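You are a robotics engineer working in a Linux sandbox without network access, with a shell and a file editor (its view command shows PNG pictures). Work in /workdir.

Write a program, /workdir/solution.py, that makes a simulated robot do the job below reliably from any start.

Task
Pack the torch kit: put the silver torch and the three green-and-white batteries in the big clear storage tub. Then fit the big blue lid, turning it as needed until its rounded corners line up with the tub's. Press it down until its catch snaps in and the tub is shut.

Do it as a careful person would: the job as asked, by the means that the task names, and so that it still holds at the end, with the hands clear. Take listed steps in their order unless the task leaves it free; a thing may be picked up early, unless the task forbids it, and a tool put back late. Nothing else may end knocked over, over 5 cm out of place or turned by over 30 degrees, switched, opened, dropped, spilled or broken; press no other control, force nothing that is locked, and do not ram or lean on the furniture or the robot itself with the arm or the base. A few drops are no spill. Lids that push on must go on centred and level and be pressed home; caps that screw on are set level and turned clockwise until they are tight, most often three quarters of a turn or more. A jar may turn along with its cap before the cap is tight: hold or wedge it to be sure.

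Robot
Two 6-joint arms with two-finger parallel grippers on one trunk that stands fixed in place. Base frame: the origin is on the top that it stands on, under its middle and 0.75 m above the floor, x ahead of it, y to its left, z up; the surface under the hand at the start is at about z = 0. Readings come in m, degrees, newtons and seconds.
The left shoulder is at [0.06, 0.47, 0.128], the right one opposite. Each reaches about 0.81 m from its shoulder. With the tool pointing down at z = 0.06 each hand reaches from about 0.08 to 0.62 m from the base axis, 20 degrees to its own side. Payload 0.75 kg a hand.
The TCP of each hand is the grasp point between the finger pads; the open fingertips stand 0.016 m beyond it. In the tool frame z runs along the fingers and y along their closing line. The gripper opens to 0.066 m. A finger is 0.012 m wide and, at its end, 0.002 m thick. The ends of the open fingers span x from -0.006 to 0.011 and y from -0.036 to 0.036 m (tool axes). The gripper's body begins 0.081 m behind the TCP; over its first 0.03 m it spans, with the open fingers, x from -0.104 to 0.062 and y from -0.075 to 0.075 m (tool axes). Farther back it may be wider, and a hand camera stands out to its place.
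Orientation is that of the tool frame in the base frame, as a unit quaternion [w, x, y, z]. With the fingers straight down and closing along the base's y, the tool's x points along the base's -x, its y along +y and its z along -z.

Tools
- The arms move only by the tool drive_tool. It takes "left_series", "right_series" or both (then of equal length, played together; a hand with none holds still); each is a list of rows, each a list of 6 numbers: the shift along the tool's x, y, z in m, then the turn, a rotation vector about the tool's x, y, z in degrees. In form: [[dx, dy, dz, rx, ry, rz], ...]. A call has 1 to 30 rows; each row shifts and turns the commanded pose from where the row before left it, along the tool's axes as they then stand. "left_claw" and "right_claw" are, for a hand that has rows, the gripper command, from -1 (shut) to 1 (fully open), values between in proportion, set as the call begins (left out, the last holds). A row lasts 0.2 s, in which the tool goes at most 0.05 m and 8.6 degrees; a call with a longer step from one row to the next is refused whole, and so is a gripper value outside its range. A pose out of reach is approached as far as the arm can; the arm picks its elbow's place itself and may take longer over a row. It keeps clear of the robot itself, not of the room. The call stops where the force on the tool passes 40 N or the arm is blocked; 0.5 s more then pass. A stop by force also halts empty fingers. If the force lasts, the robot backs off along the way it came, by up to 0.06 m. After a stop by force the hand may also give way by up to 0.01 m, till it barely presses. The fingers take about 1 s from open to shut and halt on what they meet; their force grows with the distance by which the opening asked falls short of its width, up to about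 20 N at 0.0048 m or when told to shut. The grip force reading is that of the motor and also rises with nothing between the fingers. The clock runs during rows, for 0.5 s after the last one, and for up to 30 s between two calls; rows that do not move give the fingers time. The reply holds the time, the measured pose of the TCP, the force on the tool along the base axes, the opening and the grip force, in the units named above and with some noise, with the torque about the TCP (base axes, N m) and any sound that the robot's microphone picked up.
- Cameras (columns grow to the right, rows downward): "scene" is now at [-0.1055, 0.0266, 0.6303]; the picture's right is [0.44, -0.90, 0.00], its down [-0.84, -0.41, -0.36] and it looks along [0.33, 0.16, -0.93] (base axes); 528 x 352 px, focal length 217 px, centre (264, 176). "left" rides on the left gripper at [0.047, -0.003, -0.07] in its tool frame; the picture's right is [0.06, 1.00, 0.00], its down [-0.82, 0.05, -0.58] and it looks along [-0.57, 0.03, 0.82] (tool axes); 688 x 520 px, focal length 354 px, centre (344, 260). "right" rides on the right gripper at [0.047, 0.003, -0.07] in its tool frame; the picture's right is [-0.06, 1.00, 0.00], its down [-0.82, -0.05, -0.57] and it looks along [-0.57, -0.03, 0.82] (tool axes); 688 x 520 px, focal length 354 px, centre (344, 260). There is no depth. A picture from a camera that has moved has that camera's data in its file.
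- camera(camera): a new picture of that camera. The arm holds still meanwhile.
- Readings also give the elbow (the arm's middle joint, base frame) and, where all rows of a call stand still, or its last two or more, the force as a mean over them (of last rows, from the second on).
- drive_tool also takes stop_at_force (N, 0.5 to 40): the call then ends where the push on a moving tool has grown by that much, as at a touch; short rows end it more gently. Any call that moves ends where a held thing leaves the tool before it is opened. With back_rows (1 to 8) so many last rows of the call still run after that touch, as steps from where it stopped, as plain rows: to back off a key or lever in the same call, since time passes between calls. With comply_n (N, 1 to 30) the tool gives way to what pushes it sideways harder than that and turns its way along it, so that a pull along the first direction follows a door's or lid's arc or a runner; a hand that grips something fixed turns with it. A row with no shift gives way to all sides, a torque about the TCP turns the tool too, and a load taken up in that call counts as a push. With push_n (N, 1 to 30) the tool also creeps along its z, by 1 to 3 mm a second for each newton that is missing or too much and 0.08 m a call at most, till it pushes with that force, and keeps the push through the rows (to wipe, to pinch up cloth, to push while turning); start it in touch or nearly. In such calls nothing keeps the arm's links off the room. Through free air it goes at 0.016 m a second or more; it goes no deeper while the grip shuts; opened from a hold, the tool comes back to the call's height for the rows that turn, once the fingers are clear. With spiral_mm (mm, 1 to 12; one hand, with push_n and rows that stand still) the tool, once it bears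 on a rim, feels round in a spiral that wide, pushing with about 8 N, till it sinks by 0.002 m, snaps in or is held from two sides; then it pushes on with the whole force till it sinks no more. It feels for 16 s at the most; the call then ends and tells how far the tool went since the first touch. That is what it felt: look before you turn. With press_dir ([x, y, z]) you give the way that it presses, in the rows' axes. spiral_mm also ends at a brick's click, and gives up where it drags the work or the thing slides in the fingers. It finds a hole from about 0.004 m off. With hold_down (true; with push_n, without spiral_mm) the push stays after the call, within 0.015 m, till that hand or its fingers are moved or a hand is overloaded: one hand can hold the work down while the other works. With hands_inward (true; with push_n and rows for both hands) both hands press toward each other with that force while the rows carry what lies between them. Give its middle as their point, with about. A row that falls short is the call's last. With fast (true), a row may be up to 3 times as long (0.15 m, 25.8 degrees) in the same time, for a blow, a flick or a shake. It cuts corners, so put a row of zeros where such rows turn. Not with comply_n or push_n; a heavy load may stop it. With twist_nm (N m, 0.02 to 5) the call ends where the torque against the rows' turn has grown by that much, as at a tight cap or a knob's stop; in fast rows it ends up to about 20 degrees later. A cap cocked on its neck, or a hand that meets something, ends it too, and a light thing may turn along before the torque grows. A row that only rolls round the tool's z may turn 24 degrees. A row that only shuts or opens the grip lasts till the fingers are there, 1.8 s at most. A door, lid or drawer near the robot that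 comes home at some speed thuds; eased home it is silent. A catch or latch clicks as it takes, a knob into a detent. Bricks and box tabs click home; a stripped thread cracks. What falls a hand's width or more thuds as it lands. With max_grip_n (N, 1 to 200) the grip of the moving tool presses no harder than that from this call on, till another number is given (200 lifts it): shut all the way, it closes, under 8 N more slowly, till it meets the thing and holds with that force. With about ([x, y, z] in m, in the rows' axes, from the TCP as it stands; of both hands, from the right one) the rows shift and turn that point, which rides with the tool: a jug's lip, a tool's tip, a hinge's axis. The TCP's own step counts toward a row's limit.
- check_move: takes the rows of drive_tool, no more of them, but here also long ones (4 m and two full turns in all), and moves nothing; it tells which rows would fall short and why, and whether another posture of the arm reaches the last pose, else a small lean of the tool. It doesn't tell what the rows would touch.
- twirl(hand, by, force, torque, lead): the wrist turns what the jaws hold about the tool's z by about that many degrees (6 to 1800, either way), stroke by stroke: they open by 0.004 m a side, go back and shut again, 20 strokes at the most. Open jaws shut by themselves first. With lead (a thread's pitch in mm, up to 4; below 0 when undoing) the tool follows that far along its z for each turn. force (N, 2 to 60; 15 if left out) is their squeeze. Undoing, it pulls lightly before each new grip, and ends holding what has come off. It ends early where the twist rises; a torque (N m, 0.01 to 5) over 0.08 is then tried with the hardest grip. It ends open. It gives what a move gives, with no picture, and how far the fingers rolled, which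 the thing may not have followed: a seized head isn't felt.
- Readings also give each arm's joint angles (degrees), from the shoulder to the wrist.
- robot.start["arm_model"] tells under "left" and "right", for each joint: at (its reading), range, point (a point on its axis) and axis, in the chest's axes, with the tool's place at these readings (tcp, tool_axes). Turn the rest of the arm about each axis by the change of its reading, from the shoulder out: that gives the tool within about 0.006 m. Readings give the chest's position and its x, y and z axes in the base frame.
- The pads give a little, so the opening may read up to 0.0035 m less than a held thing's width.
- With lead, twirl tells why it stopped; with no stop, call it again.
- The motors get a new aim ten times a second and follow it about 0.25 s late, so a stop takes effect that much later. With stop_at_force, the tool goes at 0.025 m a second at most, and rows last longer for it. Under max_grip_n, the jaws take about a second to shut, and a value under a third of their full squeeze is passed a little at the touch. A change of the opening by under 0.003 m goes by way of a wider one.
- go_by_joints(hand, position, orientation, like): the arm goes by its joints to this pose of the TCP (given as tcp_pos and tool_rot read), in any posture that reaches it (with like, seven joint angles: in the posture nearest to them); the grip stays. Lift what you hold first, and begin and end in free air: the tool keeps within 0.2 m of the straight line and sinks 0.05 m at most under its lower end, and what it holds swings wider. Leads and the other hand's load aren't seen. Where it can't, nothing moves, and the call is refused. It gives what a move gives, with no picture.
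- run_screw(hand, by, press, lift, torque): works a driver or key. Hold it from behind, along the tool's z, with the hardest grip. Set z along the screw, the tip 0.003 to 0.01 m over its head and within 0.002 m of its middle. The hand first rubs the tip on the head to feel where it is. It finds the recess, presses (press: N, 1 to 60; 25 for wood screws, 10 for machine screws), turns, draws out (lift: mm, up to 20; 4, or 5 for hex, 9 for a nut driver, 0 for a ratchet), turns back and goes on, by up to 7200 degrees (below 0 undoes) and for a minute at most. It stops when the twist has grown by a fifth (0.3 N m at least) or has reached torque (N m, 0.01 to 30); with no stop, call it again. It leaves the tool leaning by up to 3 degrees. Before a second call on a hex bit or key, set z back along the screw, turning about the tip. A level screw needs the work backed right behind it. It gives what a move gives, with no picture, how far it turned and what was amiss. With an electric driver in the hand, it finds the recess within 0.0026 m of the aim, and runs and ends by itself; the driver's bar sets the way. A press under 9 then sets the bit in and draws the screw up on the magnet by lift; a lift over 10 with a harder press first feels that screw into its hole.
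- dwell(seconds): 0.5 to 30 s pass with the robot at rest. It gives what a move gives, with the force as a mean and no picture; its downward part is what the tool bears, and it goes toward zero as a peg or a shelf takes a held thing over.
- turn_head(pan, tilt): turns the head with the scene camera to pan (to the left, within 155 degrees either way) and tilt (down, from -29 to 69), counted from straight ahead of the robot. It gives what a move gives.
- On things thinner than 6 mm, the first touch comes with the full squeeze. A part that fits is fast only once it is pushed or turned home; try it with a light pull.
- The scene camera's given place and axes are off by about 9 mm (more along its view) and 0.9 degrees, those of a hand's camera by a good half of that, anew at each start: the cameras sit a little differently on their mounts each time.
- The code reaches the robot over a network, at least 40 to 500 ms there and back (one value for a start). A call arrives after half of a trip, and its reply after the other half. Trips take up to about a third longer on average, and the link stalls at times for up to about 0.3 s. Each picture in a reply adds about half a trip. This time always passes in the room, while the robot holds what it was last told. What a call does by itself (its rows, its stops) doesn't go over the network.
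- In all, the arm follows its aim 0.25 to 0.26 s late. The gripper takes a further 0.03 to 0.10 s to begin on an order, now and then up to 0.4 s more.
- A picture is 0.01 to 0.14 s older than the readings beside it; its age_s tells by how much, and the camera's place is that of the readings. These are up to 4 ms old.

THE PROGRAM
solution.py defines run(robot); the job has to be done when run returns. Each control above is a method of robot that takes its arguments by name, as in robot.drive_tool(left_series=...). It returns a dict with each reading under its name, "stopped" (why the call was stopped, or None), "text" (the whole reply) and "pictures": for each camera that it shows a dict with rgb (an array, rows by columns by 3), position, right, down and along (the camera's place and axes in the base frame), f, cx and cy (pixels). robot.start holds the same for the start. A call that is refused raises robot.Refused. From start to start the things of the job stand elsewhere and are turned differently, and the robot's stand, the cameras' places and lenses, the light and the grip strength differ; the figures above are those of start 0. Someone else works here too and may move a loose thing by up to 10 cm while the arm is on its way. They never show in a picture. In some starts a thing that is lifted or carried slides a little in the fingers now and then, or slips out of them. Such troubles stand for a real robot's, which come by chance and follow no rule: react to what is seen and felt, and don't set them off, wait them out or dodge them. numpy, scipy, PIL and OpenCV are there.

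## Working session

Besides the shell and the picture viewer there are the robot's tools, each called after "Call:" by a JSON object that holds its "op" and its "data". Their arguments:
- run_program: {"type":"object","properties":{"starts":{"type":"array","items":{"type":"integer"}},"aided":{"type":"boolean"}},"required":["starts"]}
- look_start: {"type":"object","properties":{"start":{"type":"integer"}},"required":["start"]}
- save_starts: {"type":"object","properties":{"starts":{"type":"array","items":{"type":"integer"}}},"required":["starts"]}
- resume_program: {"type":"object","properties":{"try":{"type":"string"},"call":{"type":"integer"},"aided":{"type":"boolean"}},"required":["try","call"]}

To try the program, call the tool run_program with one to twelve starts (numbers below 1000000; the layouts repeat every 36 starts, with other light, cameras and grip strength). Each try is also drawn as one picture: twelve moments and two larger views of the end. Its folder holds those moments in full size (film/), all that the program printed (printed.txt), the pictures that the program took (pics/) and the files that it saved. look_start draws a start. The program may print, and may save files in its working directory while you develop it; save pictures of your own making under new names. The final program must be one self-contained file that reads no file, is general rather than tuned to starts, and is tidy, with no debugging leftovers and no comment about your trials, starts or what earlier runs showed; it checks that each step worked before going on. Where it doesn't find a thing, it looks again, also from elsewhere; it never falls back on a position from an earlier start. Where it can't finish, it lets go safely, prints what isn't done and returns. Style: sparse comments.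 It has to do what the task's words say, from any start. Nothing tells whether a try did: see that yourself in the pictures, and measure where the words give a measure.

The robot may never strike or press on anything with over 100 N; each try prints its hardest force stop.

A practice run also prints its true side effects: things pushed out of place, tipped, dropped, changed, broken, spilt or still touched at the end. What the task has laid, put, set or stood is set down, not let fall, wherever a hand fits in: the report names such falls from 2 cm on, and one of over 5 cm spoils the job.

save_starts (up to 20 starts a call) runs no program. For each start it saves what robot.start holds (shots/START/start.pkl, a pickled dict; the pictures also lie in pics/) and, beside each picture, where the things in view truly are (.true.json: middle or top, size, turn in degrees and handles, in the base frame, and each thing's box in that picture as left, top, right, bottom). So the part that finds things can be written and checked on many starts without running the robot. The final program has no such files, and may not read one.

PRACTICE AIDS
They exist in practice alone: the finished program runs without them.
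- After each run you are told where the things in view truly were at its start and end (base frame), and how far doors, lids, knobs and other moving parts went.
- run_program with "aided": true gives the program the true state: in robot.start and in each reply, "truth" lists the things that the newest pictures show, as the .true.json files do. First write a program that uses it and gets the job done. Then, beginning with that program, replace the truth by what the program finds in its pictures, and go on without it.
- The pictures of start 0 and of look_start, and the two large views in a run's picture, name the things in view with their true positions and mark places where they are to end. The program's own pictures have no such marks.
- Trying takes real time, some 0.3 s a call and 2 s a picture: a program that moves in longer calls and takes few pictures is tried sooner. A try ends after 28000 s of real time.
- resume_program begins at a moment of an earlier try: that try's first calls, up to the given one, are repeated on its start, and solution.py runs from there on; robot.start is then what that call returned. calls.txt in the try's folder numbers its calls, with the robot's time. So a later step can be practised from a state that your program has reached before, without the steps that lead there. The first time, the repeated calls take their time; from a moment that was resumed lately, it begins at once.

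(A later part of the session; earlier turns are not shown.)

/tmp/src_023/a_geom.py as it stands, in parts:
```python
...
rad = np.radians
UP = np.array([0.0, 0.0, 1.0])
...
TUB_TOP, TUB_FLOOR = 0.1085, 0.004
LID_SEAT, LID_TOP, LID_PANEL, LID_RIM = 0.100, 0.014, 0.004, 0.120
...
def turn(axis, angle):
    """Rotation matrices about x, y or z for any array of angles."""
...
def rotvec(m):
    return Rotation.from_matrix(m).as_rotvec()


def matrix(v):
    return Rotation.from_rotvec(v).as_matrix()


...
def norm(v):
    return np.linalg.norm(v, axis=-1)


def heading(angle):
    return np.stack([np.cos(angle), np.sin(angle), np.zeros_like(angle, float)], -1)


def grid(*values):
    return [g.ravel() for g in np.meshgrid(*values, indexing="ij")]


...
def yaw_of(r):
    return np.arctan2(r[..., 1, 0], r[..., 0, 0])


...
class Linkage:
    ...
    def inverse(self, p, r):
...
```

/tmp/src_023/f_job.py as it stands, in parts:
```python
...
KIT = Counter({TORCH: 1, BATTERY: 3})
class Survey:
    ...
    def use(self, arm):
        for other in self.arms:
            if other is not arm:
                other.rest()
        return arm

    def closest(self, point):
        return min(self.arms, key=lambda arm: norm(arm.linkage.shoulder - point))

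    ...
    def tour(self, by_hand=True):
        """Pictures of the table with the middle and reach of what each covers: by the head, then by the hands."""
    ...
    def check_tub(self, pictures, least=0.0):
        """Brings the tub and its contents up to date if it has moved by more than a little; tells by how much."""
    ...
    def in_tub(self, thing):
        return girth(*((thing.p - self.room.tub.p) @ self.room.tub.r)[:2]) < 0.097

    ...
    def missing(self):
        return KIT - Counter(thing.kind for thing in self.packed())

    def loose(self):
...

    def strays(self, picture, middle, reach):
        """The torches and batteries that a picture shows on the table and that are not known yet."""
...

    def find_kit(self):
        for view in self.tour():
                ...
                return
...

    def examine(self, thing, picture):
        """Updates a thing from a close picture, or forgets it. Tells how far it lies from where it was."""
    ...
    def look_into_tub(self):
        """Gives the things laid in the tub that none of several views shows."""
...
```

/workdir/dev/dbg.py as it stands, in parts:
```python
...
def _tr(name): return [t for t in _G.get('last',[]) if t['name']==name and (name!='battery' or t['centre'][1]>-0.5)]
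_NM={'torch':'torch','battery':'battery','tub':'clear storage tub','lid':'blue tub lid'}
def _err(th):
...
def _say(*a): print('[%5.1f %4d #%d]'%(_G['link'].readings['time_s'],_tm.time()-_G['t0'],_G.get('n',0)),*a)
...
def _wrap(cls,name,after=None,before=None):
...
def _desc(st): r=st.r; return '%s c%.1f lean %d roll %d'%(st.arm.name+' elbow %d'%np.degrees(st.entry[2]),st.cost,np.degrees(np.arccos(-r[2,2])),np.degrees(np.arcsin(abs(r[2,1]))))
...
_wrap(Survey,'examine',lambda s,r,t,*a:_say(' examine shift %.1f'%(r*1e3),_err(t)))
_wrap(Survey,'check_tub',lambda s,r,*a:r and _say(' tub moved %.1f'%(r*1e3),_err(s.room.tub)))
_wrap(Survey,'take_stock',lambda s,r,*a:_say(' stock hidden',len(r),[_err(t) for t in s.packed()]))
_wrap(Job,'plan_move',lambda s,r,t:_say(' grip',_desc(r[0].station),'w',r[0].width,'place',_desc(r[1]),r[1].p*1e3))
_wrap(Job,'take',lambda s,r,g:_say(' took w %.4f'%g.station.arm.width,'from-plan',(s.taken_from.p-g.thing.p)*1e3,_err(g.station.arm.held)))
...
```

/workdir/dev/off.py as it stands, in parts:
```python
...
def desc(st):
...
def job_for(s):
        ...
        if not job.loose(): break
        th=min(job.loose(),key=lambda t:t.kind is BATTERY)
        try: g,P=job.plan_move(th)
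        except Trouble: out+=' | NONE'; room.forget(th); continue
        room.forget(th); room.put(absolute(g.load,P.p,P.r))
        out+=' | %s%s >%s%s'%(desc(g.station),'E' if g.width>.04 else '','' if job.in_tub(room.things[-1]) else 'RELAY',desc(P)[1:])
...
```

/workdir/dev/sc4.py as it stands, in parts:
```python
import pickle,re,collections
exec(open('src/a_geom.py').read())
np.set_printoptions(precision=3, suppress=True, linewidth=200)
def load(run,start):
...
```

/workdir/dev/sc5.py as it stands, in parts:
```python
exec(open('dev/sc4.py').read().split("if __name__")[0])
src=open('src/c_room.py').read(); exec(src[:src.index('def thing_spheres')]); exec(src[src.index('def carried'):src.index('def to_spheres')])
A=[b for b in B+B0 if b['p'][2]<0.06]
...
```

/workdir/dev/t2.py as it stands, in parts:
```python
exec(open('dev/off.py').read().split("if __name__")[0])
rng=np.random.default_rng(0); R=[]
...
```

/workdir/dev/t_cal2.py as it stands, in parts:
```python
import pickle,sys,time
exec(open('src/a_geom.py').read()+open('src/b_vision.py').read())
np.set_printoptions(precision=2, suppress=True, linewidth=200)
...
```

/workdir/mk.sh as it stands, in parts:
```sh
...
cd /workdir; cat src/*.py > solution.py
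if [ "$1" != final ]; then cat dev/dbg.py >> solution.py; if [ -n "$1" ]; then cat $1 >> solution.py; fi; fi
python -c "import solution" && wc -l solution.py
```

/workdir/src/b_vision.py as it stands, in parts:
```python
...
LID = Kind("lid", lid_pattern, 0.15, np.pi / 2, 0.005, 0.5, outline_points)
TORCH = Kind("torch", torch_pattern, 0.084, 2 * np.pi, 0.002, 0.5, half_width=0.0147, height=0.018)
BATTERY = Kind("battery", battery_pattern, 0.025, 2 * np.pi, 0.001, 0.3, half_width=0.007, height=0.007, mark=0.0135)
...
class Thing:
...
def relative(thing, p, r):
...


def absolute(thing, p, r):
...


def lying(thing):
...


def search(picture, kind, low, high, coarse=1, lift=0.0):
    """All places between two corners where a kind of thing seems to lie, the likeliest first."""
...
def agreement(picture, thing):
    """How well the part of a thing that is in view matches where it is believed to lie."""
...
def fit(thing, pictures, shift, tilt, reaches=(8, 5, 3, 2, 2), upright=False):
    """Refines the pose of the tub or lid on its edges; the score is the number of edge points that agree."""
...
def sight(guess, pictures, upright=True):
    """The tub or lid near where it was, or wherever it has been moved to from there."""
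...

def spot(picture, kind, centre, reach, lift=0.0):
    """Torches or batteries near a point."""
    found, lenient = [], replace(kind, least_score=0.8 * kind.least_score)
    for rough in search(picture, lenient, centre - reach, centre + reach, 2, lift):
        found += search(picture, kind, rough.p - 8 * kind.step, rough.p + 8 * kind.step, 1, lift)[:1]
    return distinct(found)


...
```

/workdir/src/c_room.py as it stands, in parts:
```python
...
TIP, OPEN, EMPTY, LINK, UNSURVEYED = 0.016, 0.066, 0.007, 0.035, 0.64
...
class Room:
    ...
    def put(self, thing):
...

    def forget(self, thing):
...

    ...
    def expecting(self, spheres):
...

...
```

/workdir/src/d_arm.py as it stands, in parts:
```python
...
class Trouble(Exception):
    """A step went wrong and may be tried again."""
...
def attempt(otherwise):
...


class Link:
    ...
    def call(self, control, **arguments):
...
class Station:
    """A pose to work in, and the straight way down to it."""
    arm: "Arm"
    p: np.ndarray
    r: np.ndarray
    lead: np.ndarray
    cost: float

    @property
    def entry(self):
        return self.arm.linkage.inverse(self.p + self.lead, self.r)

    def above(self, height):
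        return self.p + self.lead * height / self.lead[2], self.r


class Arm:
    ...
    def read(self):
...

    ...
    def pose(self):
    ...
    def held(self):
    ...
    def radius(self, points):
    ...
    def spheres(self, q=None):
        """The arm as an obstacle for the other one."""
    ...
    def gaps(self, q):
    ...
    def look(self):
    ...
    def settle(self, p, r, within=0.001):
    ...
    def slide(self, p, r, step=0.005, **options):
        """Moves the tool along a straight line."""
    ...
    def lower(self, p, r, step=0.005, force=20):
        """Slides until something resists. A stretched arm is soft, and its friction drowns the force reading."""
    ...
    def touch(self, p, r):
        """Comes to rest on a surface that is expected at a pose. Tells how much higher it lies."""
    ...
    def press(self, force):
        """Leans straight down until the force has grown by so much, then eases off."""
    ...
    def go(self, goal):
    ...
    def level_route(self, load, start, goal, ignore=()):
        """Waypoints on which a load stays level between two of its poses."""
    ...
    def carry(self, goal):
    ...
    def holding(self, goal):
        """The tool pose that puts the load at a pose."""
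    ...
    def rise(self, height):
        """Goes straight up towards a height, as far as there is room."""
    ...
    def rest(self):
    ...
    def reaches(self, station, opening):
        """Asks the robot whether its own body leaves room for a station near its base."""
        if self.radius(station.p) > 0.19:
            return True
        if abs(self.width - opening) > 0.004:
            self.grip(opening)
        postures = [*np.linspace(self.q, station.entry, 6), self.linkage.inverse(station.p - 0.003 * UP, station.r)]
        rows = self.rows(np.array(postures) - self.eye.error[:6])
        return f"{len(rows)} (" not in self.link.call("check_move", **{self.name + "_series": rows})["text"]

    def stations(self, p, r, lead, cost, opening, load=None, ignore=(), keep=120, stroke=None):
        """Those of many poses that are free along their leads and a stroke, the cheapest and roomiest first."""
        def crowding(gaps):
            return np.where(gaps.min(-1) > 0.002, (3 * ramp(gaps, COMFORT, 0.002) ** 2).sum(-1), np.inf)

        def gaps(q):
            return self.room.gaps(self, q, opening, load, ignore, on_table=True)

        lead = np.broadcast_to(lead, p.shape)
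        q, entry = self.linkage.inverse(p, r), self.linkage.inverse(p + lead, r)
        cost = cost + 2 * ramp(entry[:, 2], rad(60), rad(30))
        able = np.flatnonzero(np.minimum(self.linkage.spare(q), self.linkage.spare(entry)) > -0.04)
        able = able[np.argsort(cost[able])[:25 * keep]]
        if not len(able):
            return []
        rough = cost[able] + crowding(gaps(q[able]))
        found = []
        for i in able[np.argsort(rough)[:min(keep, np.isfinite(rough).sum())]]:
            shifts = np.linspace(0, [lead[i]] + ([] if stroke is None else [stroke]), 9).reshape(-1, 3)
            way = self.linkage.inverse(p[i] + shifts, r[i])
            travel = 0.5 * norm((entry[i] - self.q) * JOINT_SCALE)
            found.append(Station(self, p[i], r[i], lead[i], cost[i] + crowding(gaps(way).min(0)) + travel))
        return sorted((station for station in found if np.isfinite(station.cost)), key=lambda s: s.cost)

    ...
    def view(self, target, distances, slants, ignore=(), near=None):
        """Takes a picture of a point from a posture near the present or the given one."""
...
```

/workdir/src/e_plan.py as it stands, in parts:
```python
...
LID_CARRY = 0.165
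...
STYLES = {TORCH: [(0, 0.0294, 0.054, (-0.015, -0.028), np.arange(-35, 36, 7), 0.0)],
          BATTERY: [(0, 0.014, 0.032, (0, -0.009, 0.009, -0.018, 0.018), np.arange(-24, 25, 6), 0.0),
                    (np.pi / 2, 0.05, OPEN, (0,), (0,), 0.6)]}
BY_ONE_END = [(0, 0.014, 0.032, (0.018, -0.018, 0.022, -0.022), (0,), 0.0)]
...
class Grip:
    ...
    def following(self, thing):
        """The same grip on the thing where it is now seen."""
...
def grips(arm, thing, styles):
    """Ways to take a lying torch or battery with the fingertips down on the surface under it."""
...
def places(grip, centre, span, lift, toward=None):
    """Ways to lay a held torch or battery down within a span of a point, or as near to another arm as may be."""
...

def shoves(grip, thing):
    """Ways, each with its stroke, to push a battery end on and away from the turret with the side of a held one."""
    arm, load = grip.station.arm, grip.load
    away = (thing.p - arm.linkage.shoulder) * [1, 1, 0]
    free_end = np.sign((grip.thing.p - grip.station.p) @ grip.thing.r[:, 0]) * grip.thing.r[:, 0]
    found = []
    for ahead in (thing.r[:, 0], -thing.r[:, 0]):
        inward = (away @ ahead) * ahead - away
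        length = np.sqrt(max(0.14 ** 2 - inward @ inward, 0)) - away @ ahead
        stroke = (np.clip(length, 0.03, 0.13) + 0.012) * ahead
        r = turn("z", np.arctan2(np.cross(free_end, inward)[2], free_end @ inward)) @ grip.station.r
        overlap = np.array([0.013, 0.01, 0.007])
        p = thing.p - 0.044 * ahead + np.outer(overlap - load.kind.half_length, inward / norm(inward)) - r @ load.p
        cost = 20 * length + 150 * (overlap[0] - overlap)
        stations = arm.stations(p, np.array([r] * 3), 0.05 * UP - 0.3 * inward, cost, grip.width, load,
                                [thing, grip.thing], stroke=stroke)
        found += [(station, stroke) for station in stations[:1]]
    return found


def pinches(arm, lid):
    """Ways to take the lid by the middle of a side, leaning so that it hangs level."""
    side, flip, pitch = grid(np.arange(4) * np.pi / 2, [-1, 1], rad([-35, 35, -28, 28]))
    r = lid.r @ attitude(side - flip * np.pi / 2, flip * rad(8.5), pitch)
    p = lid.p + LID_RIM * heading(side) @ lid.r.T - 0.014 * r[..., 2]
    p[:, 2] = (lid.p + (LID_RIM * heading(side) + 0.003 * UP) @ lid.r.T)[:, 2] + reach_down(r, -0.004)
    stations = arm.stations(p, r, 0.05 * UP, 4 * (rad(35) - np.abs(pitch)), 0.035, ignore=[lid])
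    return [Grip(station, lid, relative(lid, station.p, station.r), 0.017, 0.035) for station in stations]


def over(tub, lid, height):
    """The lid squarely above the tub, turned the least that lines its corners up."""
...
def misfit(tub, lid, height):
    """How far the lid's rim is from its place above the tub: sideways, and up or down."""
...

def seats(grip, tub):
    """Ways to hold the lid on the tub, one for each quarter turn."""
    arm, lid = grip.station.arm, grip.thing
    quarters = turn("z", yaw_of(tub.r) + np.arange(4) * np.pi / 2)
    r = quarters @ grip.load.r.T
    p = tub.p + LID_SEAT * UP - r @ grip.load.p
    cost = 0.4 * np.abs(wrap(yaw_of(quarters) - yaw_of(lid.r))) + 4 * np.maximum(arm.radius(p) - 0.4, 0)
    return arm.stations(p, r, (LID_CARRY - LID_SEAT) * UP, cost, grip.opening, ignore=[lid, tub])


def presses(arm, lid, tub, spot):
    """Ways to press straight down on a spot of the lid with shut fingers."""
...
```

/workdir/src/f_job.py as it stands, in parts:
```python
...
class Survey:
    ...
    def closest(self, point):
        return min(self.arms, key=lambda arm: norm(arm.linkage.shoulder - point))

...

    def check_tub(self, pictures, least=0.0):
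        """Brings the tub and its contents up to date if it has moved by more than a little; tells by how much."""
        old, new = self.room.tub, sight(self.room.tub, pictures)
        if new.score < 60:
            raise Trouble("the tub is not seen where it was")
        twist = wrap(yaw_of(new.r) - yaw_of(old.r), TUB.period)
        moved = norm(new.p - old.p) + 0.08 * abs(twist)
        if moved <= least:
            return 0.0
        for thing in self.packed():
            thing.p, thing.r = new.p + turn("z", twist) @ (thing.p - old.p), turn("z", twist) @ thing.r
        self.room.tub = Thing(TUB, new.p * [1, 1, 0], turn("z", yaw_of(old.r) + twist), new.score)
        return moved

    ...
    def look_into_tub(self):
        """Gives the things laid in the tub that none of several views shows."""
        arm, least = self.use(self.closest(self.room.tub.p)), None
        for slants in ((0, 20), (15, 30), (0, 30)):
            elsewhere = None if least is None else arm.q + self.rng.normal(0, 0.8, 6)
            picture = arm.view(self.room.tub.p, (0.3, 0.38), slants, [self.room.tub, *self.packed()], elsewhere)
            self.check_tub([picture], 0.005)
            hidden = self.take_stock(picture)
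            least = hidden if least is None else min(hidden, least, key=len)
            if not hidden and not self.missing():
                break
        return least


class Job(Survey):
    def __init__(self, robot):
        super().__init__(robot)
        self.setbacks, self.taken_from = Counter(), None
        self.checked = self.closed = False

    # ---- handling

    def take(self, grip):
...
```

```bash
cd /workdir && python - <<'E'
def sub(f,a,b,n=1):
    s=open(f).read(); assert s.count(a)>=1,(f,a); open(f,'w').write(s.replace(a,b) if n==0 else s.replace(a,b,n))
def between(f,a,b,new):
    s=open(f).read(); i=s.index(a); j=s.index(b,i) if b else len(s); open(f,'w').write(s[:i]+new+s[j:])
d='src/d_arm.py'; e='src/e_plan.py'; f='src/f_job.py'
sub(d,'''    """A pose to work in, and the straight way down to it."""''','''    """A pose to work in, the straight way down to it, and a stroke to be made from there."""''')
sub(d,"""    lead: np.ndarray
    cost: float
""","""    lead: np.ndarray
    stroke: np.ndarray
    cost: float
""")
between(d,"        postures = [*np.linspace(self.q, station.entry, 6)","    def stations",'''        work = self.linkage.inverse(station.p - 0.003 * UP + np.linspace(0, station.stroke, 6), station.r)
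        rows = self.rows(np.vstack([np.linspace(self.q, station.entry, 6), work]) - self.eye.error[:6])
        last_short = re.search(r"(\\d+) \\(row", self.link.call("check_move", **{self.name + "_series": rows})["text"])
        return not last_short or int(last_short[1]) < 6

''')
sub(d,"keep=120, stroke=None):","keep=120, stroke=0 * UP):")
sub(d,"""            shifts = np.linspace(0, [lead[i]] + ([] if stroke is None else [stroke]), 9).reshape(-1, 3)
            way = self.linkage.inverse(p[i] + shifts, r[i])
""","""            shifts = np.vstack([np.linspace(0, way, 9) for way in (lead[i], stroke) if way.any()])
            tight = crowding(gaps(self.linkage.inverse(p[i] + shifts, r[i])).min(0))
""")
sub(d,"Station(self, p[i], r[i], lead[i], cost[i] + crowding(gaps(way).min(0)) + travel)","Station(self, p[i], r[i], lead[i], stroke, cost[i] + tight + travel)")
sub(e,'"""Ways, each with its stroke, to push','"""Ways to push')
sub(e,"""        stations = arm.stations(p, np.array([r] * 3), 0.05 * UP - 0.3 * inward, cost, grip.width, load,
                                [thing, grip.thing], stroke=stroke)
        found += [(station, stroke) for station in stations[:1]]
""","""        found += arm.stations(p, np.array([r] * 3), 0.05 * UP - 0.3 * inward, cost, grip.width, load,
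                              [thing, grip.thing], stroke=stroke)
""")
sub(e,"def seats(grip, tub):",'''def seats(grip, tub):''')

sub(f,"min(self.arms, key=lambda arm: norm(arm.linkage.shoulder - point))","min(self.arms, key=lambda arm: arm.radius(point))")
between(f,"    def check_tub(","        twist = wrap",'''    def check_tub(self, pictures, least=0.0, covered=False):
        """Brings the tub and its contents up to date if it has moved by more than a little; tells by how much."""
        old, new = self.room.tub, sight(self.room.tub, pictures)
        if new.score < 60:
            if covered:
                return 0.0
            raise Trouble("the tub is not seen where it was")
''')
between(f,"class Job(Survey):",None,'''    def locate_lid(self):
        """Finds the lid however it lies: on the table, on the tub or leaning against it."""
        self.use(None)
        overview, guesses = self.overview(self.room.lid.p[1]), []
        for lift in (0.0, 0.05, LID_SEAT):
            guesses += search(overview, replace(LID, least_score=0.3), np.array([0, -0.6]), np.array([0.4, 0.6]),
                              2, lift)[:1]
        if not guesses:
            raise Trouble("the lid was not found")
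        lid = self.room.lid = tumbled(guesses, [overview], self.rng)
        arm = self.closest(lid.p)
        arm.grip(0.01, 1)
        with self.room.expecting([[(*lid.p, 0.16)]]):
            picture = arm.view(lid.p, (0.36, 0.45), (0, 45), [lid])
        lid = tumbled([lid, *guesses], [overview, picture], self.rng)
        self.room.lid = lying(lid) if lid.p[2] < 0.012 else lid
        self.check_tub([overview, picture], 0.008, covered=True)


class Job(Survey):
    def __init__(self, robot):
        super().__init__(robot)
        self.setbacks, self.taken_from = Counter(), None
        self.checked = self.lid_handled = self.closed = False

    # ---- handling

    def take(self, grip):
        """Goes down until the fingertips touch, narrows the jaws, touches again, shuts them and lifts."""
        station, arm = grip.station, grip.station.arm
        arm.lower(*station.above(0.02))
        arm.settle(*station.above(0.018), 0.004)
        arm.lower(*station.above(0.005), 0.003)
        for opening in (min(grip.width + 0.007, OPEN), 0.0):
            if arm.touch(station.p, station.r) > 0.008:
                raise Trouble("the fingers came down on something")
            arm.grip(opening)
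        if not -0.005 < arm.width - grip.width < 0.004:
            raise Trouble(f"the fingers missed the {grip.load.kind.name}")
        arm.load = grip.load
        self.taken_from = arm.held
        self.room.forget(grip.thing)
        arm.slide(*station.above(0.05), 0.007)

    def land(self, arm, p, r):
        """Lowers the load until it touches."""
        if arm.lower(p + 0.006 * UP, r) > 0.014:
            raise Trouble("something is in the way")
        arm.touch(p, r)
        if arm.width < EMPTY:
            raise Trouble(f"the {arm.load.kind.name} has left the fingers")

    def set_down(self, arm, p, r):
        self.land(arm, p, r)
        laid = arm.held
        arm.grip(min(arm.width + (0.016 if laid.kind is LID else 0.012), OPEN), 4)
        arm.load = None
        self.room.put(laid)

    def put_back(self, arm):
        p, r = arm.holding(self.taken_from)
        if arm.load.kind is LID:
            arm.rise(arm.pose[0][2] + max(LID_CARRY - arm.held.p[2], 0))
            arm.carry(replace(self.taken_from, p=self.taken_from.p + 0.04 * UP))
        else:
            arm.rise(0.16)
            arm.go(arm.linkage.inverse(p + 0.04 * UP, r))
        self.set_down(arm, p, r)
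        arm.slide(p + 0.04 * UP, r)

    def recover(self):
        """Empties the hands and takes them up."""
        self.link.call("dwell", seconds=1.0)
        for arm in self.arms:
            if arm.load and arm.width < EMPTY:
                fallen, arm.load = lying(arm.held), None
                if fallen.kind is LID or not self.in_tub(fallen):
                    self.room.put(fallen)
            if arm.load:
                self.put_back(arm)
            elif arm.pose[0][2] < 0.13:
                arm.grip(min(arm.width + 0.012, OPEN), 4)
            arm.rise(0.17)

    def insist(self, step, done, tries):
        upset = False
        for _ in range(tries):
            with attempt("Setback"):
                if upset:
                    self.recover()
                upset = True
                step()
                upset = False
                if done():
                    return True
        return False

    # ---- packing

    def destination(self, grip):
        """A place in the tub, or else one on the table from which the other arm can go on."""
        room, thing = self.room, grip.thing
        other = self.other(grip.station.arm)
        found = places(grip, room.tub.p + TUB_FLOOR * UP, 0.014 if thing.kind is TORCH else 0.066, 0.135)[:1]
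        if not (found and found[0].cost < 3.5) and other is self.closest(room.tub.p) and other.radius(thing.p) > 0.58:
            between = np.array([0.17, room.tub.p[1] + 0.14 * np.sign(thing.p[1] - room.tub.p[1]), 0])
            found += [place for place in places(grip, between, 0.08, 0.06, other)
                      if not self.in_tub(place) and other.radius(place.p) < 0.57][:1]
        return min(found, key=lambda place: place.cost, default=None)

    def plan_move(self, thing):
        """The grip on a thing and the place for it that are the easiest together, if there are any."""
        options = [grip for arm in self.arms for grip in grips(arm, thing, STYLES[thing.kind])]
        best, least, tried = None, np.inf, {arm: set() for arm in self.arms}
        for grip in sorted(options, key=lambda grip: grip.station.cost):
            station, arm = grip.station, grip.station.arm
            key = grip.width, *np.round(grip.load.r[:, 0], 1)
            if least < station.cost + 1:
                break
            if len(tried[arm]) < (5 if best else 20) and key not in tried[arm] and arm.reaches(station, grip.opening):
                tried[arm].add(key)
                place = self.destination(grip)
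                if place and station.cost + place.cost < least:
                    best, least = (grip, place), station.cost + place.cost
        return best

    def plan_shove(self, arm, thing, helper):
        options = [(grip, shove) for grip in grips(arm, helper, BY_ONE_END) for shove in shoves(grip, thing)]
        for grip, shove in sorted(options, key=lambda pair: pair[0].station.cost + pair[1].cost)[:20]:
            if arm.reaches(shove, grip.width) and arm.reaches(grip.station, grip.width):
                return grip, shove
        raise Trouble("no way to push the battery out")

    def inspect(self, thing):
        arm = self.use(self.closest(thing.p))
        arm.grip(OPEN, 1)
        distances = (0.28, 0.36) if thing.kind is TORCH else (0.17, 0.28)
        self.examine(thing, arm.view(thing.p, distances, (0, 40), [thing]))

    def pick(self, grip):
        arm, thing = self.use(grip.station.arm), grip.thing
        arm.grip(grip.opening, 3)
        arm.go(grip.station.entry)
        picture = arm.look()
        if agreement(picture, thing) < 0.3 if thing.kind is TORCH else self.examine(thing, picture) > 0.009:
            raise Trouble(f"the {thing.kind.name} has moved")
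        self.take(grip.following(thing))

    def dislodge(self, thing, helper):
        """Pushes a battery out with another one from where the robot lets no finger go."""
        arm, was = self.closest(thing.p), thing.p
        self.inspect(helper)
        grip, shove = self.plan_shove(arm, thing, helper)
        self.pick(grip)
        arm.go(shove.entry)
        if self.examine(thing, arm.look()) > 0.012:
            raise Trouble("the battery has moved")
        p = shove.p + thing.p - was
        arm.lower(p + 0.3 * shove.lead, shove.r)
        self.land(arm, p, shove.r)
        p[2] = arm.pose[0][2] + 0.001
        arm.settle(p, shove.r, 0.002)
        arm.slide(p + shove.stroke, shove.r, 0.003)
        thing.p = thing.p + shove.stroke
        arm.slide(p + 0.9 * shove.stroke + shove.lead, shove.r)
        self.put_back(arm)

    def stow(self, thing):
        self.inspect(thing)
        plan, arm = self.plan_move(thing), self.closest(thing.p)
        helpers = [other for other in self.loose() if other.kind is BATTERY and other is not thing]
        awkward = not plan or plan[0].station.cost > 4.5 or self.setbacks[thing] % 3 == 2
        if awkward and helpers and thing.kind is BATTERY and arm.radius(thing.p) < 0.12 \\
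                and not (plan and self.setbacks[thing] % 3 == 1):
            return self.dislodge(thing, max(helpers, key=lambda helper: arm.radius(helper.p)))
        if not plan:
            raise Trouble(f"no way to move the {thing.kind.name}")
        self.pick(plan[0])
        plan[1].arm.rise(0.16)
        self.lay(*plan)

    def lay(self, grip, place):
        arm = place.arm
        for _ in range(4):
            arm.go(place.entry)
            if self.check_tub([arm.look(), self.overview(self.room.tub.p[1])], 0.005):
                place = self.destination(grip)
                if not place:
                    raise Trouble(f"no place for the {grip.thing.kind.name}")
                continue
            for height in (0.08, 0.02):
                if height < place.lead[2] and arm.lower(*place.above(height)) > 0.015:
                    raise Trouble("something is in the way")
            self.set_down(arm, place.p, place.r)
            arm.slide(place.p + place.lead, place.r, 0.01)
            return
        raise Trouble("the tub does not stay in place")

    def pack(self):
        """One step of the packing: the torch goes first, then the batteries from the turret outwards."""
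        if self.loose():
            thing = min(self.loose(), key=lambda thing: (
                self.setbacks[thing] // 3, thing.kind is not TORCH, self.closest(thing.p).radius(thing.p)))
            self.setbacks[thing] += 1
            self.stow(thing)
            self.setbacks[thing] -= 1
        elif self.missing():
            if self.setbacks:
                self.look_into_tub()
            if self.missing():
                self.find_kit()
        else:
            for thing in self.look_into_tub():
                if any(stray.kind is thing.kind for view in self.tour(False) for stray in self.strays(*view)):
                    self.room.forget(thing)
            self.checked = not self.missing()

    # ---- the lid

    def plan_lid(self, candidates):
        """A pinch on the lid and a way to hold it on the tub, with a free way between them."""
        options = [(grip, seat) for grip in candidates for seat in seats(grip, self.room.tub)]
        for grip, seat in sorted(options, key=lambda pair: pair[0].station.cost + pair[1].cost)[:12]:
            ends = [replace(end, p=end.p * [1, 1, 0] + LID_CARRY * UP)
                    for end in (grip.thing, absolute(grip.load, seat.p, seat.r))]
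            if seat.arm.level_route(grip.load, *ends, [grip.thing]) \\
                    and (seat.arm.load or seat.arm.reaches(grip.station, grip.opening)):
                return grip, seat
        raise Trouble("no way to bring the lid onto the tub")

    def watch(self, arm, expected=()):
        """Puts a hand where its camera sees the tub from the side, clear of what will come there."""
        room = self.room
        arm.grip(0.01, 1)
        with room.expecting(expected):
            for slants in ((48, 62), (30, 50)):
                with attempt("A view was left out"):
                    return arm.view(room.tub.p + 0.08 * UP, (0.33, 0.43), slants, [room.tub, room.lid])
        raise Trouble("no view of the tub")

    def reference(self, observer, expected):
        """The tub as the hand that looks on sees it, errors of its camera included."""
        picture = self.watch(observer, expected)
        self.check_tub([picture, self.overview(self.room.tub.p[1])], 0.005, covered=True)
        return fit(self.room.tub, [picture], 0.005, rad(1), (6, 4, 3, 2, 2))

    def pinch(self, grip):
        room, arm = self.room, grip.station.arm
        arm.grip(grip.opening, 3)
        arm.go(grip.station.entry)
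        room.lid = sight(room.lid, [arm.look(), self.overview(room.lid.p[1])], room.lid.p[2] < 0.005)
        if room.lid.score < 50 or norm(grip.following(room.lid).station.p - grip.station.p) > 0.012:
            raise Trouble("the lid has moved")
        self.take(grip.following(room.lid))
        self.link.snaps = 0

    def steer(self, arm, tub, height, tolerance):
        """Brings the lid to a height above the tub as the other hand sees both. Fails if the tub has moved."""
        for _ in range(6):
            arm.settle(*arm.holding(over(tub, arm.held, height)), tolerance / 2)
            picture = self.other(arm).look()
            lid = sight(arm.held, [picture], upright=False)
            if lid.score < 30:
                raise Trouble("the lid is not seen in the hand")
            arm.load = relative(lid, *arm.pose)
            if height > 0.125 and self.check_tub([picture, self.overview(tub.p[1])], 0.009, covered=True):
                return False
            aside, askew = misfit(tub, lid, height)
            if aside < tolerance and askew < tolerance + 0.002:
                break
        return True

    def fit_lid(self):
        grip, seat = self.plan_lid([grip for arm in self.arms for grip in pinches(arm, self.room.lid)])
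        arm, observer = seat.arm, self.other(seat.arm)
        arm.rest()
        tub = self.reference(observer, [arm.spheres(q) for q in (seat.entry, grip.station.entry)])
        self.pinch(grip)
        for _ in range(4):
            arm.slide(arm.pose[0] + (LID_CARRY - arm.held.p[2]) * UP, arm.pose[1], 0.008)
            arm.carry(over(self.room.tub, absolute(grip.load, seat.p, seat.r), LID_CARRY))
            if all(self.steer(arm, tub, *stage) for stage in ((LID_CARRY, 0.02), (0.13, 0.004), (0.113, 0.0013))):
                arm.settle(*arm.holding(over(tub, arm.held, 0.108)), 0.001)
                self.set_down(arm, *arm.holding(over(tub, arm.held, LID_SEAT)))
                arm.slide(arm.pose[0] + 0.05 * UP, arm.pose[1], 0.008)
                self.room.lid = sight(self.room.lid, [observer.look()], upright=False)
                return
            grip, seat = self.plan_lid([replace(grip, thing=arm.held, load=arm.load)])
            tub = self.reference(observer, [arm.spheres(seat.entry)])
        raise Trouble("the tub does not stay in place")

    def press_lid(self):
        room = self.room
        middle = room.lid.p + LID_PANEL * UP
        stations = [station for arm in self.arms for station in presses(arm, room.lid, room.tub, middle)]
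        if not stations:
            raise Trouble("no way to press on the lid")
        station = min(stations, key=lambda station: station.cost)
        arm = self.use(station.arm)
        arm.grip(0.002, 3)
        arm.go(station.entry)
        arm.lower(*station.above(0.006))
        arm.touch(station.p, station.r)
        for force in (22, 32):
            arm.press(force)
            if self.link.snaps:
                break
        arm.slide(*station.above(0.05), 0.008)
        room.lid = sight(room.lid, [self.watch(arm)], upright=False)

    def shut(self):
        room = self.room
        if self.lid_handled:
            self.locate_lid()
        self.lid_handled = True
        if not self.link.snaps or misfit(room.tub, room.lid, LID_SEAT)[0] > 0.03:
            self.fit_lid()
        if misfit(room.tub, room.lid, LID_SEAT)[0] < 0.012 or self.link.snaps:
            self.press_lid()
            self.closed = self.link.snaps > 0 and misfit(room.tub, room.lid, LID_SEAT)[1] < 0.007


def run(robot):
    job = Job(robot)
    if job.insist(job.get_bearings, lambda: True, 2) and job.insist(job.pack, lambda: job.checked, 30):
        job.link.snaps = 0
        job.insist(job.shut, lambda: job.closed, 8)
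    with attempt("Could not let go"):
        job.recover()
    with attempt("Could not park the arms"):
        job.use(None)
    for kind, count in (job.missing() if job.room.tub else KIT).items():
        print(f"Not done: {count} x {kind.name} not in the tub")
    print("The tub is shut." if job.closed else "Not done: the tub is not shut")
''')
sub(f,"        return least\n\n\n    def locate_lid","        return least\n\n    def locate_lid")
sub('src/b_vision.py',"def spot(picture",'''def tumbled(guesses, pictures, rng):
    """The lid near one of some guesses, however it is tilted."""
    def refined(start):
        return fit(start, pictures, 0.04, rad(20), (16, 12, 8, 5, 3, 2, 2))

    best = max(map(refined, guesses), key=lambda lid: lid.score)
    for k in range(40):
        start = best if k % 2 else guesses[k // 2 % len(guesses)]
        start = Thing(LID, start.p + rng.normal(0, 0.008, 3), matrix(rng.normal(0, rad(16), 3)) @ start.r)
        best = max(best, refined(start), key=lambda lid: lid.score)
    return best


def spot(picture''')
sub('dev/dbg.py',"_wrap(Job,'plan_move',lambda s,r,t:_say(","_wrap(Job,'plan_shove',lambda s,r,*a:_say(' shove grip',_desc(r[0].station),'push',_desc(r[1]),r[1].p*1e3,r[1].stroke*1e3))\n_wrap(Survey,'locate_lid',lambda s,r:_say('locate',_err(s.room.lid),'tilt %.0f'%np.degrees(np.arccos(s.room.lid.r[2,2])),_tr(_NM['lid'])))\n_wrap(Job,'reference',lambda s,r,o,e:_say(' reference',(r.p-s.room.tub.p)*1e3,np.degrees(rotvec(r.r@s.room.tub.r.T)),r.score))\n_wrap(Job,'plan_move',lambda s,r,t:r and _say(")
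sub('dev/dbg.py',"_wrap(Survey,'check_tub',lambda s,r,*a:","_wrap(Survey,'check_tub',lambda s,r,*a,**k:")
sub('dev/off.py',"""        th=min(job.loose(),key=lambda t:t.kind is BATTERY)
        try: g,P=job.plan_move(th)
        except Trouble: out+=' | NONE'; room.forget(th); continue
""","""        L=job.arms[0]; th=min(job.loose(),key=lambda t:(t.kind is BATTERY,L.radius(t.p))); plan=job.plan_move(th)
        if (not plan or plan[0].station.cost>4.5) and L.radius(th.p)<0.12:
            H=[t for t in job.loose() if t.kind is BATTERY and t is not th]
            try: g,S=job.plan_shove(L,th,max(H,key=lambda t:L.radius(t.p))); out+=' | SHOVE(%s) %s >%s %d'%(plan and '%.1f'%plan[0].station.cost,desc(g.station),desc(S),norm(S.stroke)*1e3); th.p=th.p+S.stroke*(1-0.012/norm(S.stroke)); continue
            except (Trouble,ValueError): out+=' | NOSHOVE'
        if not plan: out+=' | NONE'; room.forget(th); continue
        g,P=plan
""")
E
./mk.sh; (python dev/off.py 1 4 5 11 13 > /tmp/o1 2>&1 &  python dev/off.py 18 24 25 30 35 2 > /tmp/o2 2>&1; wait; cat /tmp/o1 /tmp/o2)
```

```text
1779 solution.py
 1 | l c0.4 e125 l14 r14 > c0.5 e78 l 1 r 1 | SHOVE(None) l c0.4 e135 l21 r 0 >l c9.5 e129 l21 r 0 142 | l c3.6 e123 l36 r24 > c1.1 e84 l17 r 5 | l c1.2 e118 l31 r24 > c0.6 e62 l23 r 9 | l c0.2 e125 l 7 r 0 > c1.7 e73 l 7 r 2 | LID r c0.2 e122 l35 r 8 > c0.5 e62 l35 r 8 14s
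 4 | l c0.2 e124 l 7 r 0 > c0.5 e74 l 7 r 2 | NOSHOVE | NONE | l c0.4 e121 l 0 r 0 > c0.8 e69 l 4 r 3 | l c0.7 e132 l19 r18 > c0.7 e62 l18 r17 | LID r c0.3 e126 l35 r 8 > c0.3 e76 l35 r 8 10s
 5 | l c0.2 e119 l 7 r 0 > c0.6 e69 l 7 r 2 | NOSHOVE | NONE | l c3.7 e115 l41 r24 > c1.4 e76 l20 r 6 | l c0.3 e129 l 9 r 6 > c0.4 e73 l 9 r 6 | LID r c0.9 e106 l29 r 8 > c1.1 e82 l29 r 8 12s
11 | l c0.4 e138 l15 r14 > c0.4 e86 l 7 r 0 | l c3.9 e128 l21 r 0E > c0.7 e75 l 7 r 0 | l c0.1 e128 l 0 r 0 > c1.0 e80 l12 r12 | l c1.7 e128 l27 r24 > c1.1 e87 l17 r 7 | LID r c0.2 e146 l35 r 8 > c0.7 e73 l35 r 8 8s
13 | l c0.7 e130 l22 r21 > c0.5 e59 l 7 r 0 | SHOVE(None) l c0.5 e122 l14 r 0 >l c3.8 e128 l14 r 0 104 | l c0.4 e125 l21 r 6 > c0.6 e76 l21 r 3 | l c0.3 e129 l 0 r 0 > c0.9 e64 l15 r15 | l c0.2 e116 l 0 r 0 > c2.0 e62 l14 r14 | LID r c0.2 e126 l35 r 8 > c0.3 e76 l35 r 8 16s
18 | l c1.6 e140 l25 r21 > c1.2 e95 l14 r 0 | l c1.3 e122 l30 r12 > c1.1 e78 l14 r 2 | l c0.3 e135 l14 r 0 > c0.4 e72 l14 r 1 | l c0.2 e121 l 7 r 0 > c2.3 e80 l14 r14 | LID r c0.3 e141 l35 r 8 > c0.7 e72 l35 r 8 19s
24 | l c0.2 e113 l 7 r 0 > c0.5 e63 l 7 r 2 | l c0.9 e121 l28 r 6 > c1.7 e61 l 6 r 2 | l c0.1 e128 l 0 r 0 > c0.9 e62 l16 r16 | l c0.3 e118 l 6 r 6 > c3.4 e66 l 1 r 1 | LID r c0.2 e149 l35 r 8 > c0.7 e85 l35 r 8 15s
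25 | l c0.2 e118 l 7 r 0 > c0.5 e77 l 7 r 3 | NOSHOVE | NONE | l c0.7 e124 l21 r 6 > c0.7 e69 l21 r 5 | l c0.2 e119 l 0 r 0 > c0.7 e80 l 7 r 7 | LID r c0.3 e143 l35 r 8 > c0.6 e79 l35 r 8 14s
30 | l c0.4 e122 l14 r 0 > c0.5 e71 l14 r 1 | l c1.7 e127 l21 r 0E > c0.4 e65 l11 r 0 | l c0.2 e126 l15 r 6 > c0.7 e63 l10 r 4 | l c0.2 e113 l 7 r 0 > c1.5 e61 l15 r14 | LID r c0.3 e111 l35 r 8 > c1.1 e82 l35 r 8 13s
35 | l c0.3 e109 l 9 r 7 > c0.5 e64 l 7 r 1 | NOSHOVE | l c5.1 e117 l47 r24 > c1.6 e70 l23 r 6 | SHOVE(None) l c1.5 e134 l14 r 0 >l c3.8 e130 l14 r 0 68 | l c0.7 e128 l13 r12 > c0.8 e67 l14 r13 | l c0.3 e125 l 7 r 0 > c1.3 e59 l13 r 7 | LID r c0.2 e122 l35 r 8 > c0.3 e73 l35 r 8 16s
 2 | l c0.2 e123 l 7 r 0 > c0.5 e72 l 7 r 2 | l c1.0 e121 l24 r24 > c0.6 e66 l18 r17 | l c0.2 e127 l 9 r 6 > c0.5 e70 l13 r11 | l c0.4 e117 l18 r12 > c1.7 e64 l20 r15 | LID r c0.2 e145 l35 r 8 > c0.6 e80 l35 r 8 15s
```

```bash
cd /workdir && cat > /tmp/t.py <<'E'
exec(open('dev/off.py').read().split("if __name__")[0])
for s in (25,4,5,35,1):
    job=job_for(s); L=job.arms[0]; B=sorted([t for t in job.loose() if t.kind is BATTERY],key=lambda t:L.radius(t.p)); th,H=B[0],B[-1]
    job.room.things=B
    G=grips(L,H,BY_ONE_END); print(s,len(G),[round(np.degrees(np.arccos(-g.station.r[2,2]))) for g in G][::4])
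    old=L.stations; log=[]
    def st(p,r,lead,cost,opening,load,ignore,stroke):
        sh=np.vstack([np.linspace(0,w,9) for w in (lead,stroke)]); g=job.room.gaps(L,L.linkage.inverse(p[1]+sh,r[1]),opening,load,ignore,on_table=True).min(0)
        log.append((g.min(),norm(stroke),np.degrees(np.arccos(-r[0,2,2])),g)); return []
    L.stations=st
    for g in G: shoves(g,th)
    for l in sorted(log,key=lambda l:-l[0])[:4]: print('  %.3f %.3f %d'%l[:3],l[3])
E
python /tmp/t.py
```

```text
25 50 [0, 14, 7, 14, 14, 7, 7, 21, 7, 7, 42, 35, 35]
  -0.007 0.142 7 [ 0.136  0.038 -0.007  0.091  0.126  0.049  0.021  0.047]
  -0.007 0.068 7 [ 0.136  0.038 -0.007  0.091  0.157  0.048  0.021  0.062]
  -0.010 0.142 7 [ 0.131  0.038 -0.01   0.091  0.128  0.052  0.017  0.047]
  -0.010 0.068 7 [ 0.131  0.038 -0.01   0.091  0.159  0.051  0.017  0.062]
4 28 [35, 28, 28, 56, 28, 49, 56]
  -0.015 0.070 42 [ 0.151  0.038 -0.015  0.018  0.379  0.161  0.021  0.199]
  -0.015 0.070 42 [ 0.151  0.038 -0.015  0.018  0.379  0.161  0.021  0.199]
  -0.016 0.070 35 [ 0.151  0.038 -0.016  0.037  0.363  0.158  0.021  0.199]
  -0.018 0.070 42 [ 0.151  0.038 -0.018  0.018  0.377  0.16   0.021  0.199]
5 27 [0, 7, 7, 28, 35, 7, 42]
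  -0.012 0.073 7 [ 0.132  0.038 -0.012  0.091  0.055  0.107  0.019  0.019]
  -0.013 0.142 7 [ 0.132  0.038 -0.012  0.091  0.023  0.068  0.019 -0.013]
  -0.015 0.142 7 [ 0.127  0.038 -0.015  0.091  0.027  0.07   0.015 -0.013]
  -0.015 0.073 7 [ 0.127  0.038 -0.015  0.091  0.058  0.109  0.015  0.019]
35 54 [7, 0, 21, 14, 14, 14, 21, 21, 28, 42, 21, 49, 0, 7]
  -0.043 0.142 42 [-0.032  0.012 -0.039  0.036  0.122  0.11  -0.043 -0.003]
  -0.043 0.142 42 [-0.032  0.009 -0.043  0.036  0.126  0.11  -0.043 -0.003]
  -0.043 0.142 35 [-0.031 -0.001 -0.043  0.049  0.142  0.111 -0.043 -0.001]
  -0.047 0.142 35 [-0.031 -0.005 -0.047  0.049  0.146  0.111 -0.043 -0.   ]
1 66 [0, 0, 14, 14, 21, 7, 7, 14, 28, 21, 28, 28, 42, 42, 42, 35, 0]
  0.005 0.142 35 [0.231 0.038 0.006 0.037 0.191 0.007 0.008 0.005]
  0.004 0.142 27 [0.21  0.038 0.006 0.056 0.192 0.004 0.008 0.006]
  0.003 0.142 35 [0.236 0.038 0.009 0.037 0.19  0.003 0.008 0.006]
  0.002 0.142 27 [0.205 0.038 0.002 0.056 0.192 0.007 0.008 0.005]
```

```bash
cd /workdir && cat > /tmp/ed.py <<'E'
def sub(f,a,b,n=1):
    s=open(f).read(); assert s.count(a)>=1,(f,a); open(f,'w').write(s.replace(a,b) if n==0 else s.replace(a,b,n))
def between(f,a,b,new):
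    s=open(f).read(); i=s.index(a); j=s.index(b,i) if b else len(s); open(f,'w').write(s[:i]+new+s[j:])
A,B,c,d,e,f=['src/'+n for n in ('a_geom.py','b_vision.py','c_room.py','d_arm.py','e_plan.py','f_job.py')]; dbg='dev/dbg.py'
E
python - <<'E'
exec(open('/tmp/ed.py').read())
sub(d,"        lead = np.broadcast_to(lead, p.shape)\n","        lead, stroke = np.broadcast_to(lead, p.shape), np.broadcast_to(stroke, p.shape)\n")
sub(d,"stroke=0 * UP):","stroke=0.0):")
sub(d,"for way in (lead[i], stroke) if","for way in (lead[i], stroke[i]) if")
sub(d,"lead[i], stroke, cost[i]","lead[i], stroke[i], cost[i]")
between(e,"def shoves(","def pinches(",'''def shoves(grip, thing):
    """Ways to sweep a battery past the turret with the side of a held one: end on, or its outer end first."""
    arm, load, axis = grip.station.arm, grip.load, thing.r[:, 0]
    angle, overlap = grid(yaw_of(thing.r) + rad(np.arange(0, 360, 15)), [0.013, 0.01, 0.007])
    ahead, away = heading(angle), (thing.p - arm.linkage.shoulder) * [1, 1, 0]
    passed, aside = ahead @ away, np.cross(ahead, away)[:, 2]
    inward = angle - np.sign(aside) * np.pi / 2
    free_end = yaw_of(grip.thing.r) + np.pi * ((grip.thing.p - grip.station.p) @ grip.thing.r[:, 0] < 0)
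    r = turn("z", inward - free_end) @ grip.station.r
    run_up = 0.026 + 0.018 * np.abs(ahead @ axis)
    p = thing.p - run_up[:, None] * ahead + (overlap - load.kind.half_length)[:, None] * heading(inward) - r @ load.p
    length = np.sqrt(np.maximum(0.125 ** 2 - aside ** 2, 0)) - passed
    stroke = (np.maximum(length, 0.03) + run_up - 0.025)[:, None] * ahead
    lead = 0.05 * UP - 0.025 * heading(inward)
    cost = 15 * length + 150 * (overlap.max() - overlap)
    fit = (passed > -0.3 * norm(away)) & ((ahead @ axis) * (heading(inward) @ axis) > -0.01)
    return arm.stations(p[fit], r[fit], lead[fit], cost[fit], grip.width, load, [thing, grip.thing], 4, stroke[fit])


''')
sub(e,"    fit = (passed","    apt = (passed")
sub(e,"arm.stations(p[fit], r[fit], lead[fit], cost[fit], grip.width, load, [thing, grip.thing], 4, stroke[fit])","arm.stations(p[apt], r[apt], lead[apt], cost[apt], grip.width, load, [thing, grip.thing], 6, stroke[apt])")
sub(f,"""    def plan_shove(self, arm, thing, helper):
        options = [(grip, shove) for grip in grips(arm, helper, BY_ONE_END) for shove in shoves(grip, thing)]
""","""    def plan_shove(self, arm, thing, helpers):
        options = [(grip, shove) for helper in helpers for grip in grips(arm, helper, BY_ONE_END)
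                   for shove in shoves(grip, thing)]
""")
sub(f,"""    def dislodge(self, thing, helper):""","""    def dislodge(self, thing, helpers):""")
sub(f,"""        self.inspect(helper)
        grip, shove = self.plan_shove(arm, thing, helper)
""","""        helper = self.plan_shove(arm, thing, helpers)[0].thing
        self.inspect(helper)
        grip, shove = self.plan_shove(arm, thing, [helper])
""")
sub(f,"self.dislodge(thing, max(helpers, key=lambda helper: arm.radius(helper.p)))","self.dislodge(thing, helpers)")
sub('dev/off.py',"job.plan_shove(L,th,max(H,key=lambda t:L.radius(t.p)))","job.plan_shove(L,th,H)")
sub('dev/off.py',"th.p=th.p+S.stroke*(1-0.012/norm(S.stroke)); continue","u=S.stroke/norm(S.stroke); out+=' off%d'%np.degrees(np.arccos(abs(u@th.r[:,0]))); th.p=th.p+S.stroke-0.015*u; th.r=th.r if abs(u@th.r[:,0])>.99 else turn('z',np.arctan2(u[1],u[0])+np.pi/2); continue")
E
./mk.sh; (python dev/off.py 1 4 5  > /tmp/o1 2>&1 &  python dev/off.py 13 25 35 > /tmp/o2 2>&1; wait; cat /tmp/o1 /tmp/o2)
```

```text
1781 solution.py
/workdir/dev/off.py:41: RuntimeWarning: invalid value encountered in arccos
  try: g,S=job.plan_shove(L,th,H); out+=' | SHOVE(%s) %s >%s %d'%(plan and '%.1f'%plan[0].station.cost,desc(g.station),desc(S),norm(S.stroke)*1e3); u=S.stroke/norm(S.stroke); out+=' off%d'%np.degrees(np.arccos(abs(u@th.r[:,0]))); th.p=th.p+S.stroke-0.015*u; th.r=th.r if abs(u@th.r[:,0])>.99 else turn('z',np.arctan2(u[1],u[0])+np.pi/2); continue
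 1 | l c0.4 e125 l14 r14 > c0.5 e78 l 1 r 1 | SHOVE(None) l c0.4 e135 l21 r 0 >l c8.2 e128 l21 r 0 140 | NOSHOVE | NONE | l c1.1 e123 l21 r 0E > c0.9 e78 l 7 r 0 | l c0.1 e125 l 7 r 0 > c0.8 e77 l 7 r 2 | LID r c0.2 e122 l35 r 8 > c0.5 e62 l35 r 8 10s
 4 | l c0.2 e124 l 7 r 0 > c0.5 e74 l 7 r 2 | SHOVE(None) l c1.0 e95 l35 r 0 >l c1.1 e122 l35 r 0 60 off45 | l c1.2 e120 l28 r 6 > c1.4 e64 l17 r 6 | l c0.4 e121 l 0 r 0 > c0.8 e69 l11 r11 | l c0.7 e132 l19 r18 > c2.1 e68 l21 r20 | LID r c0.3 e126 l35 r 8 > c0.3 e76 l35 r 8 15s
 5 | l c0.2 e119 l 7 r 0 > c0.6 e69 l 7 r 2 | NOSHOVE | NONE | l c3.7 e115 l41 r24 > c1.4 e76 l20 r 6 | l c0.3 e129 l 9 r 6 > c0.4 e73 l 9 r 6 | LID r c0.9 e106 l29 r 8 > c1.1 e82 l29 r 8 11s
13 | l c0.7 e130 l22 r21 > c0.5 e59 l 7 r 0 | SHOVE(None) l c0.6 e115 l27 r 0 >l c1.4 e124 l27 r 0 87 off0 | l c0.9 e125 l21 r 6 > c0.8 e76 l22 r 9 | l c0.3 e127 l 9 r 6 > c0.8 e67 l 7 r 0 | l c0.2 e119 l 7 r 0 > c1.5 e61 l19 r13 | LID r c0.2 e126 l35 r 8 > c0.3 e76 l35 r 8 25s
25 | l c0.2 e118 l 7 r 0 > c0.5 e77 l 7 r 3 | SHOVE(None) l c0.4 e119 l27 r 0 >l c0.8 e124 l27 r 0 54 off44 | l c1.4 e116 l32 r18 > c1.7 e79 l25 r14 | l c0.7 e124 l21 r 6 > c0.8 e71 l21 r 2 | l c0.2 e126 l 7 r 0 > c0.7 e63 l 7 r 1 | LID r c0.3 e143 l35 r 8 > c0.6 e79 l35 r 8 21s
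35 | l c0.3 e109 l 9 r 7 > c0.5 e64 l 7 r 1 | NOSHOVE | l c5.1 e117 l47 r24 > c1.6 e70 l23 r 6 | SHOVE(None) l c0.9 e133 l14 r 0 >l c3.6 e128 l14 r 0 106 off15 | l c0.8 e123 l21 r 6 > c1.5 e70 l 9 r 7 | l c0.3 e131 l14 r 0 > c1.5 e67 l14 r 3 | LID r c0.2 e122 l35 r 8 > c0.3 e73 l35 r 8 18s
```

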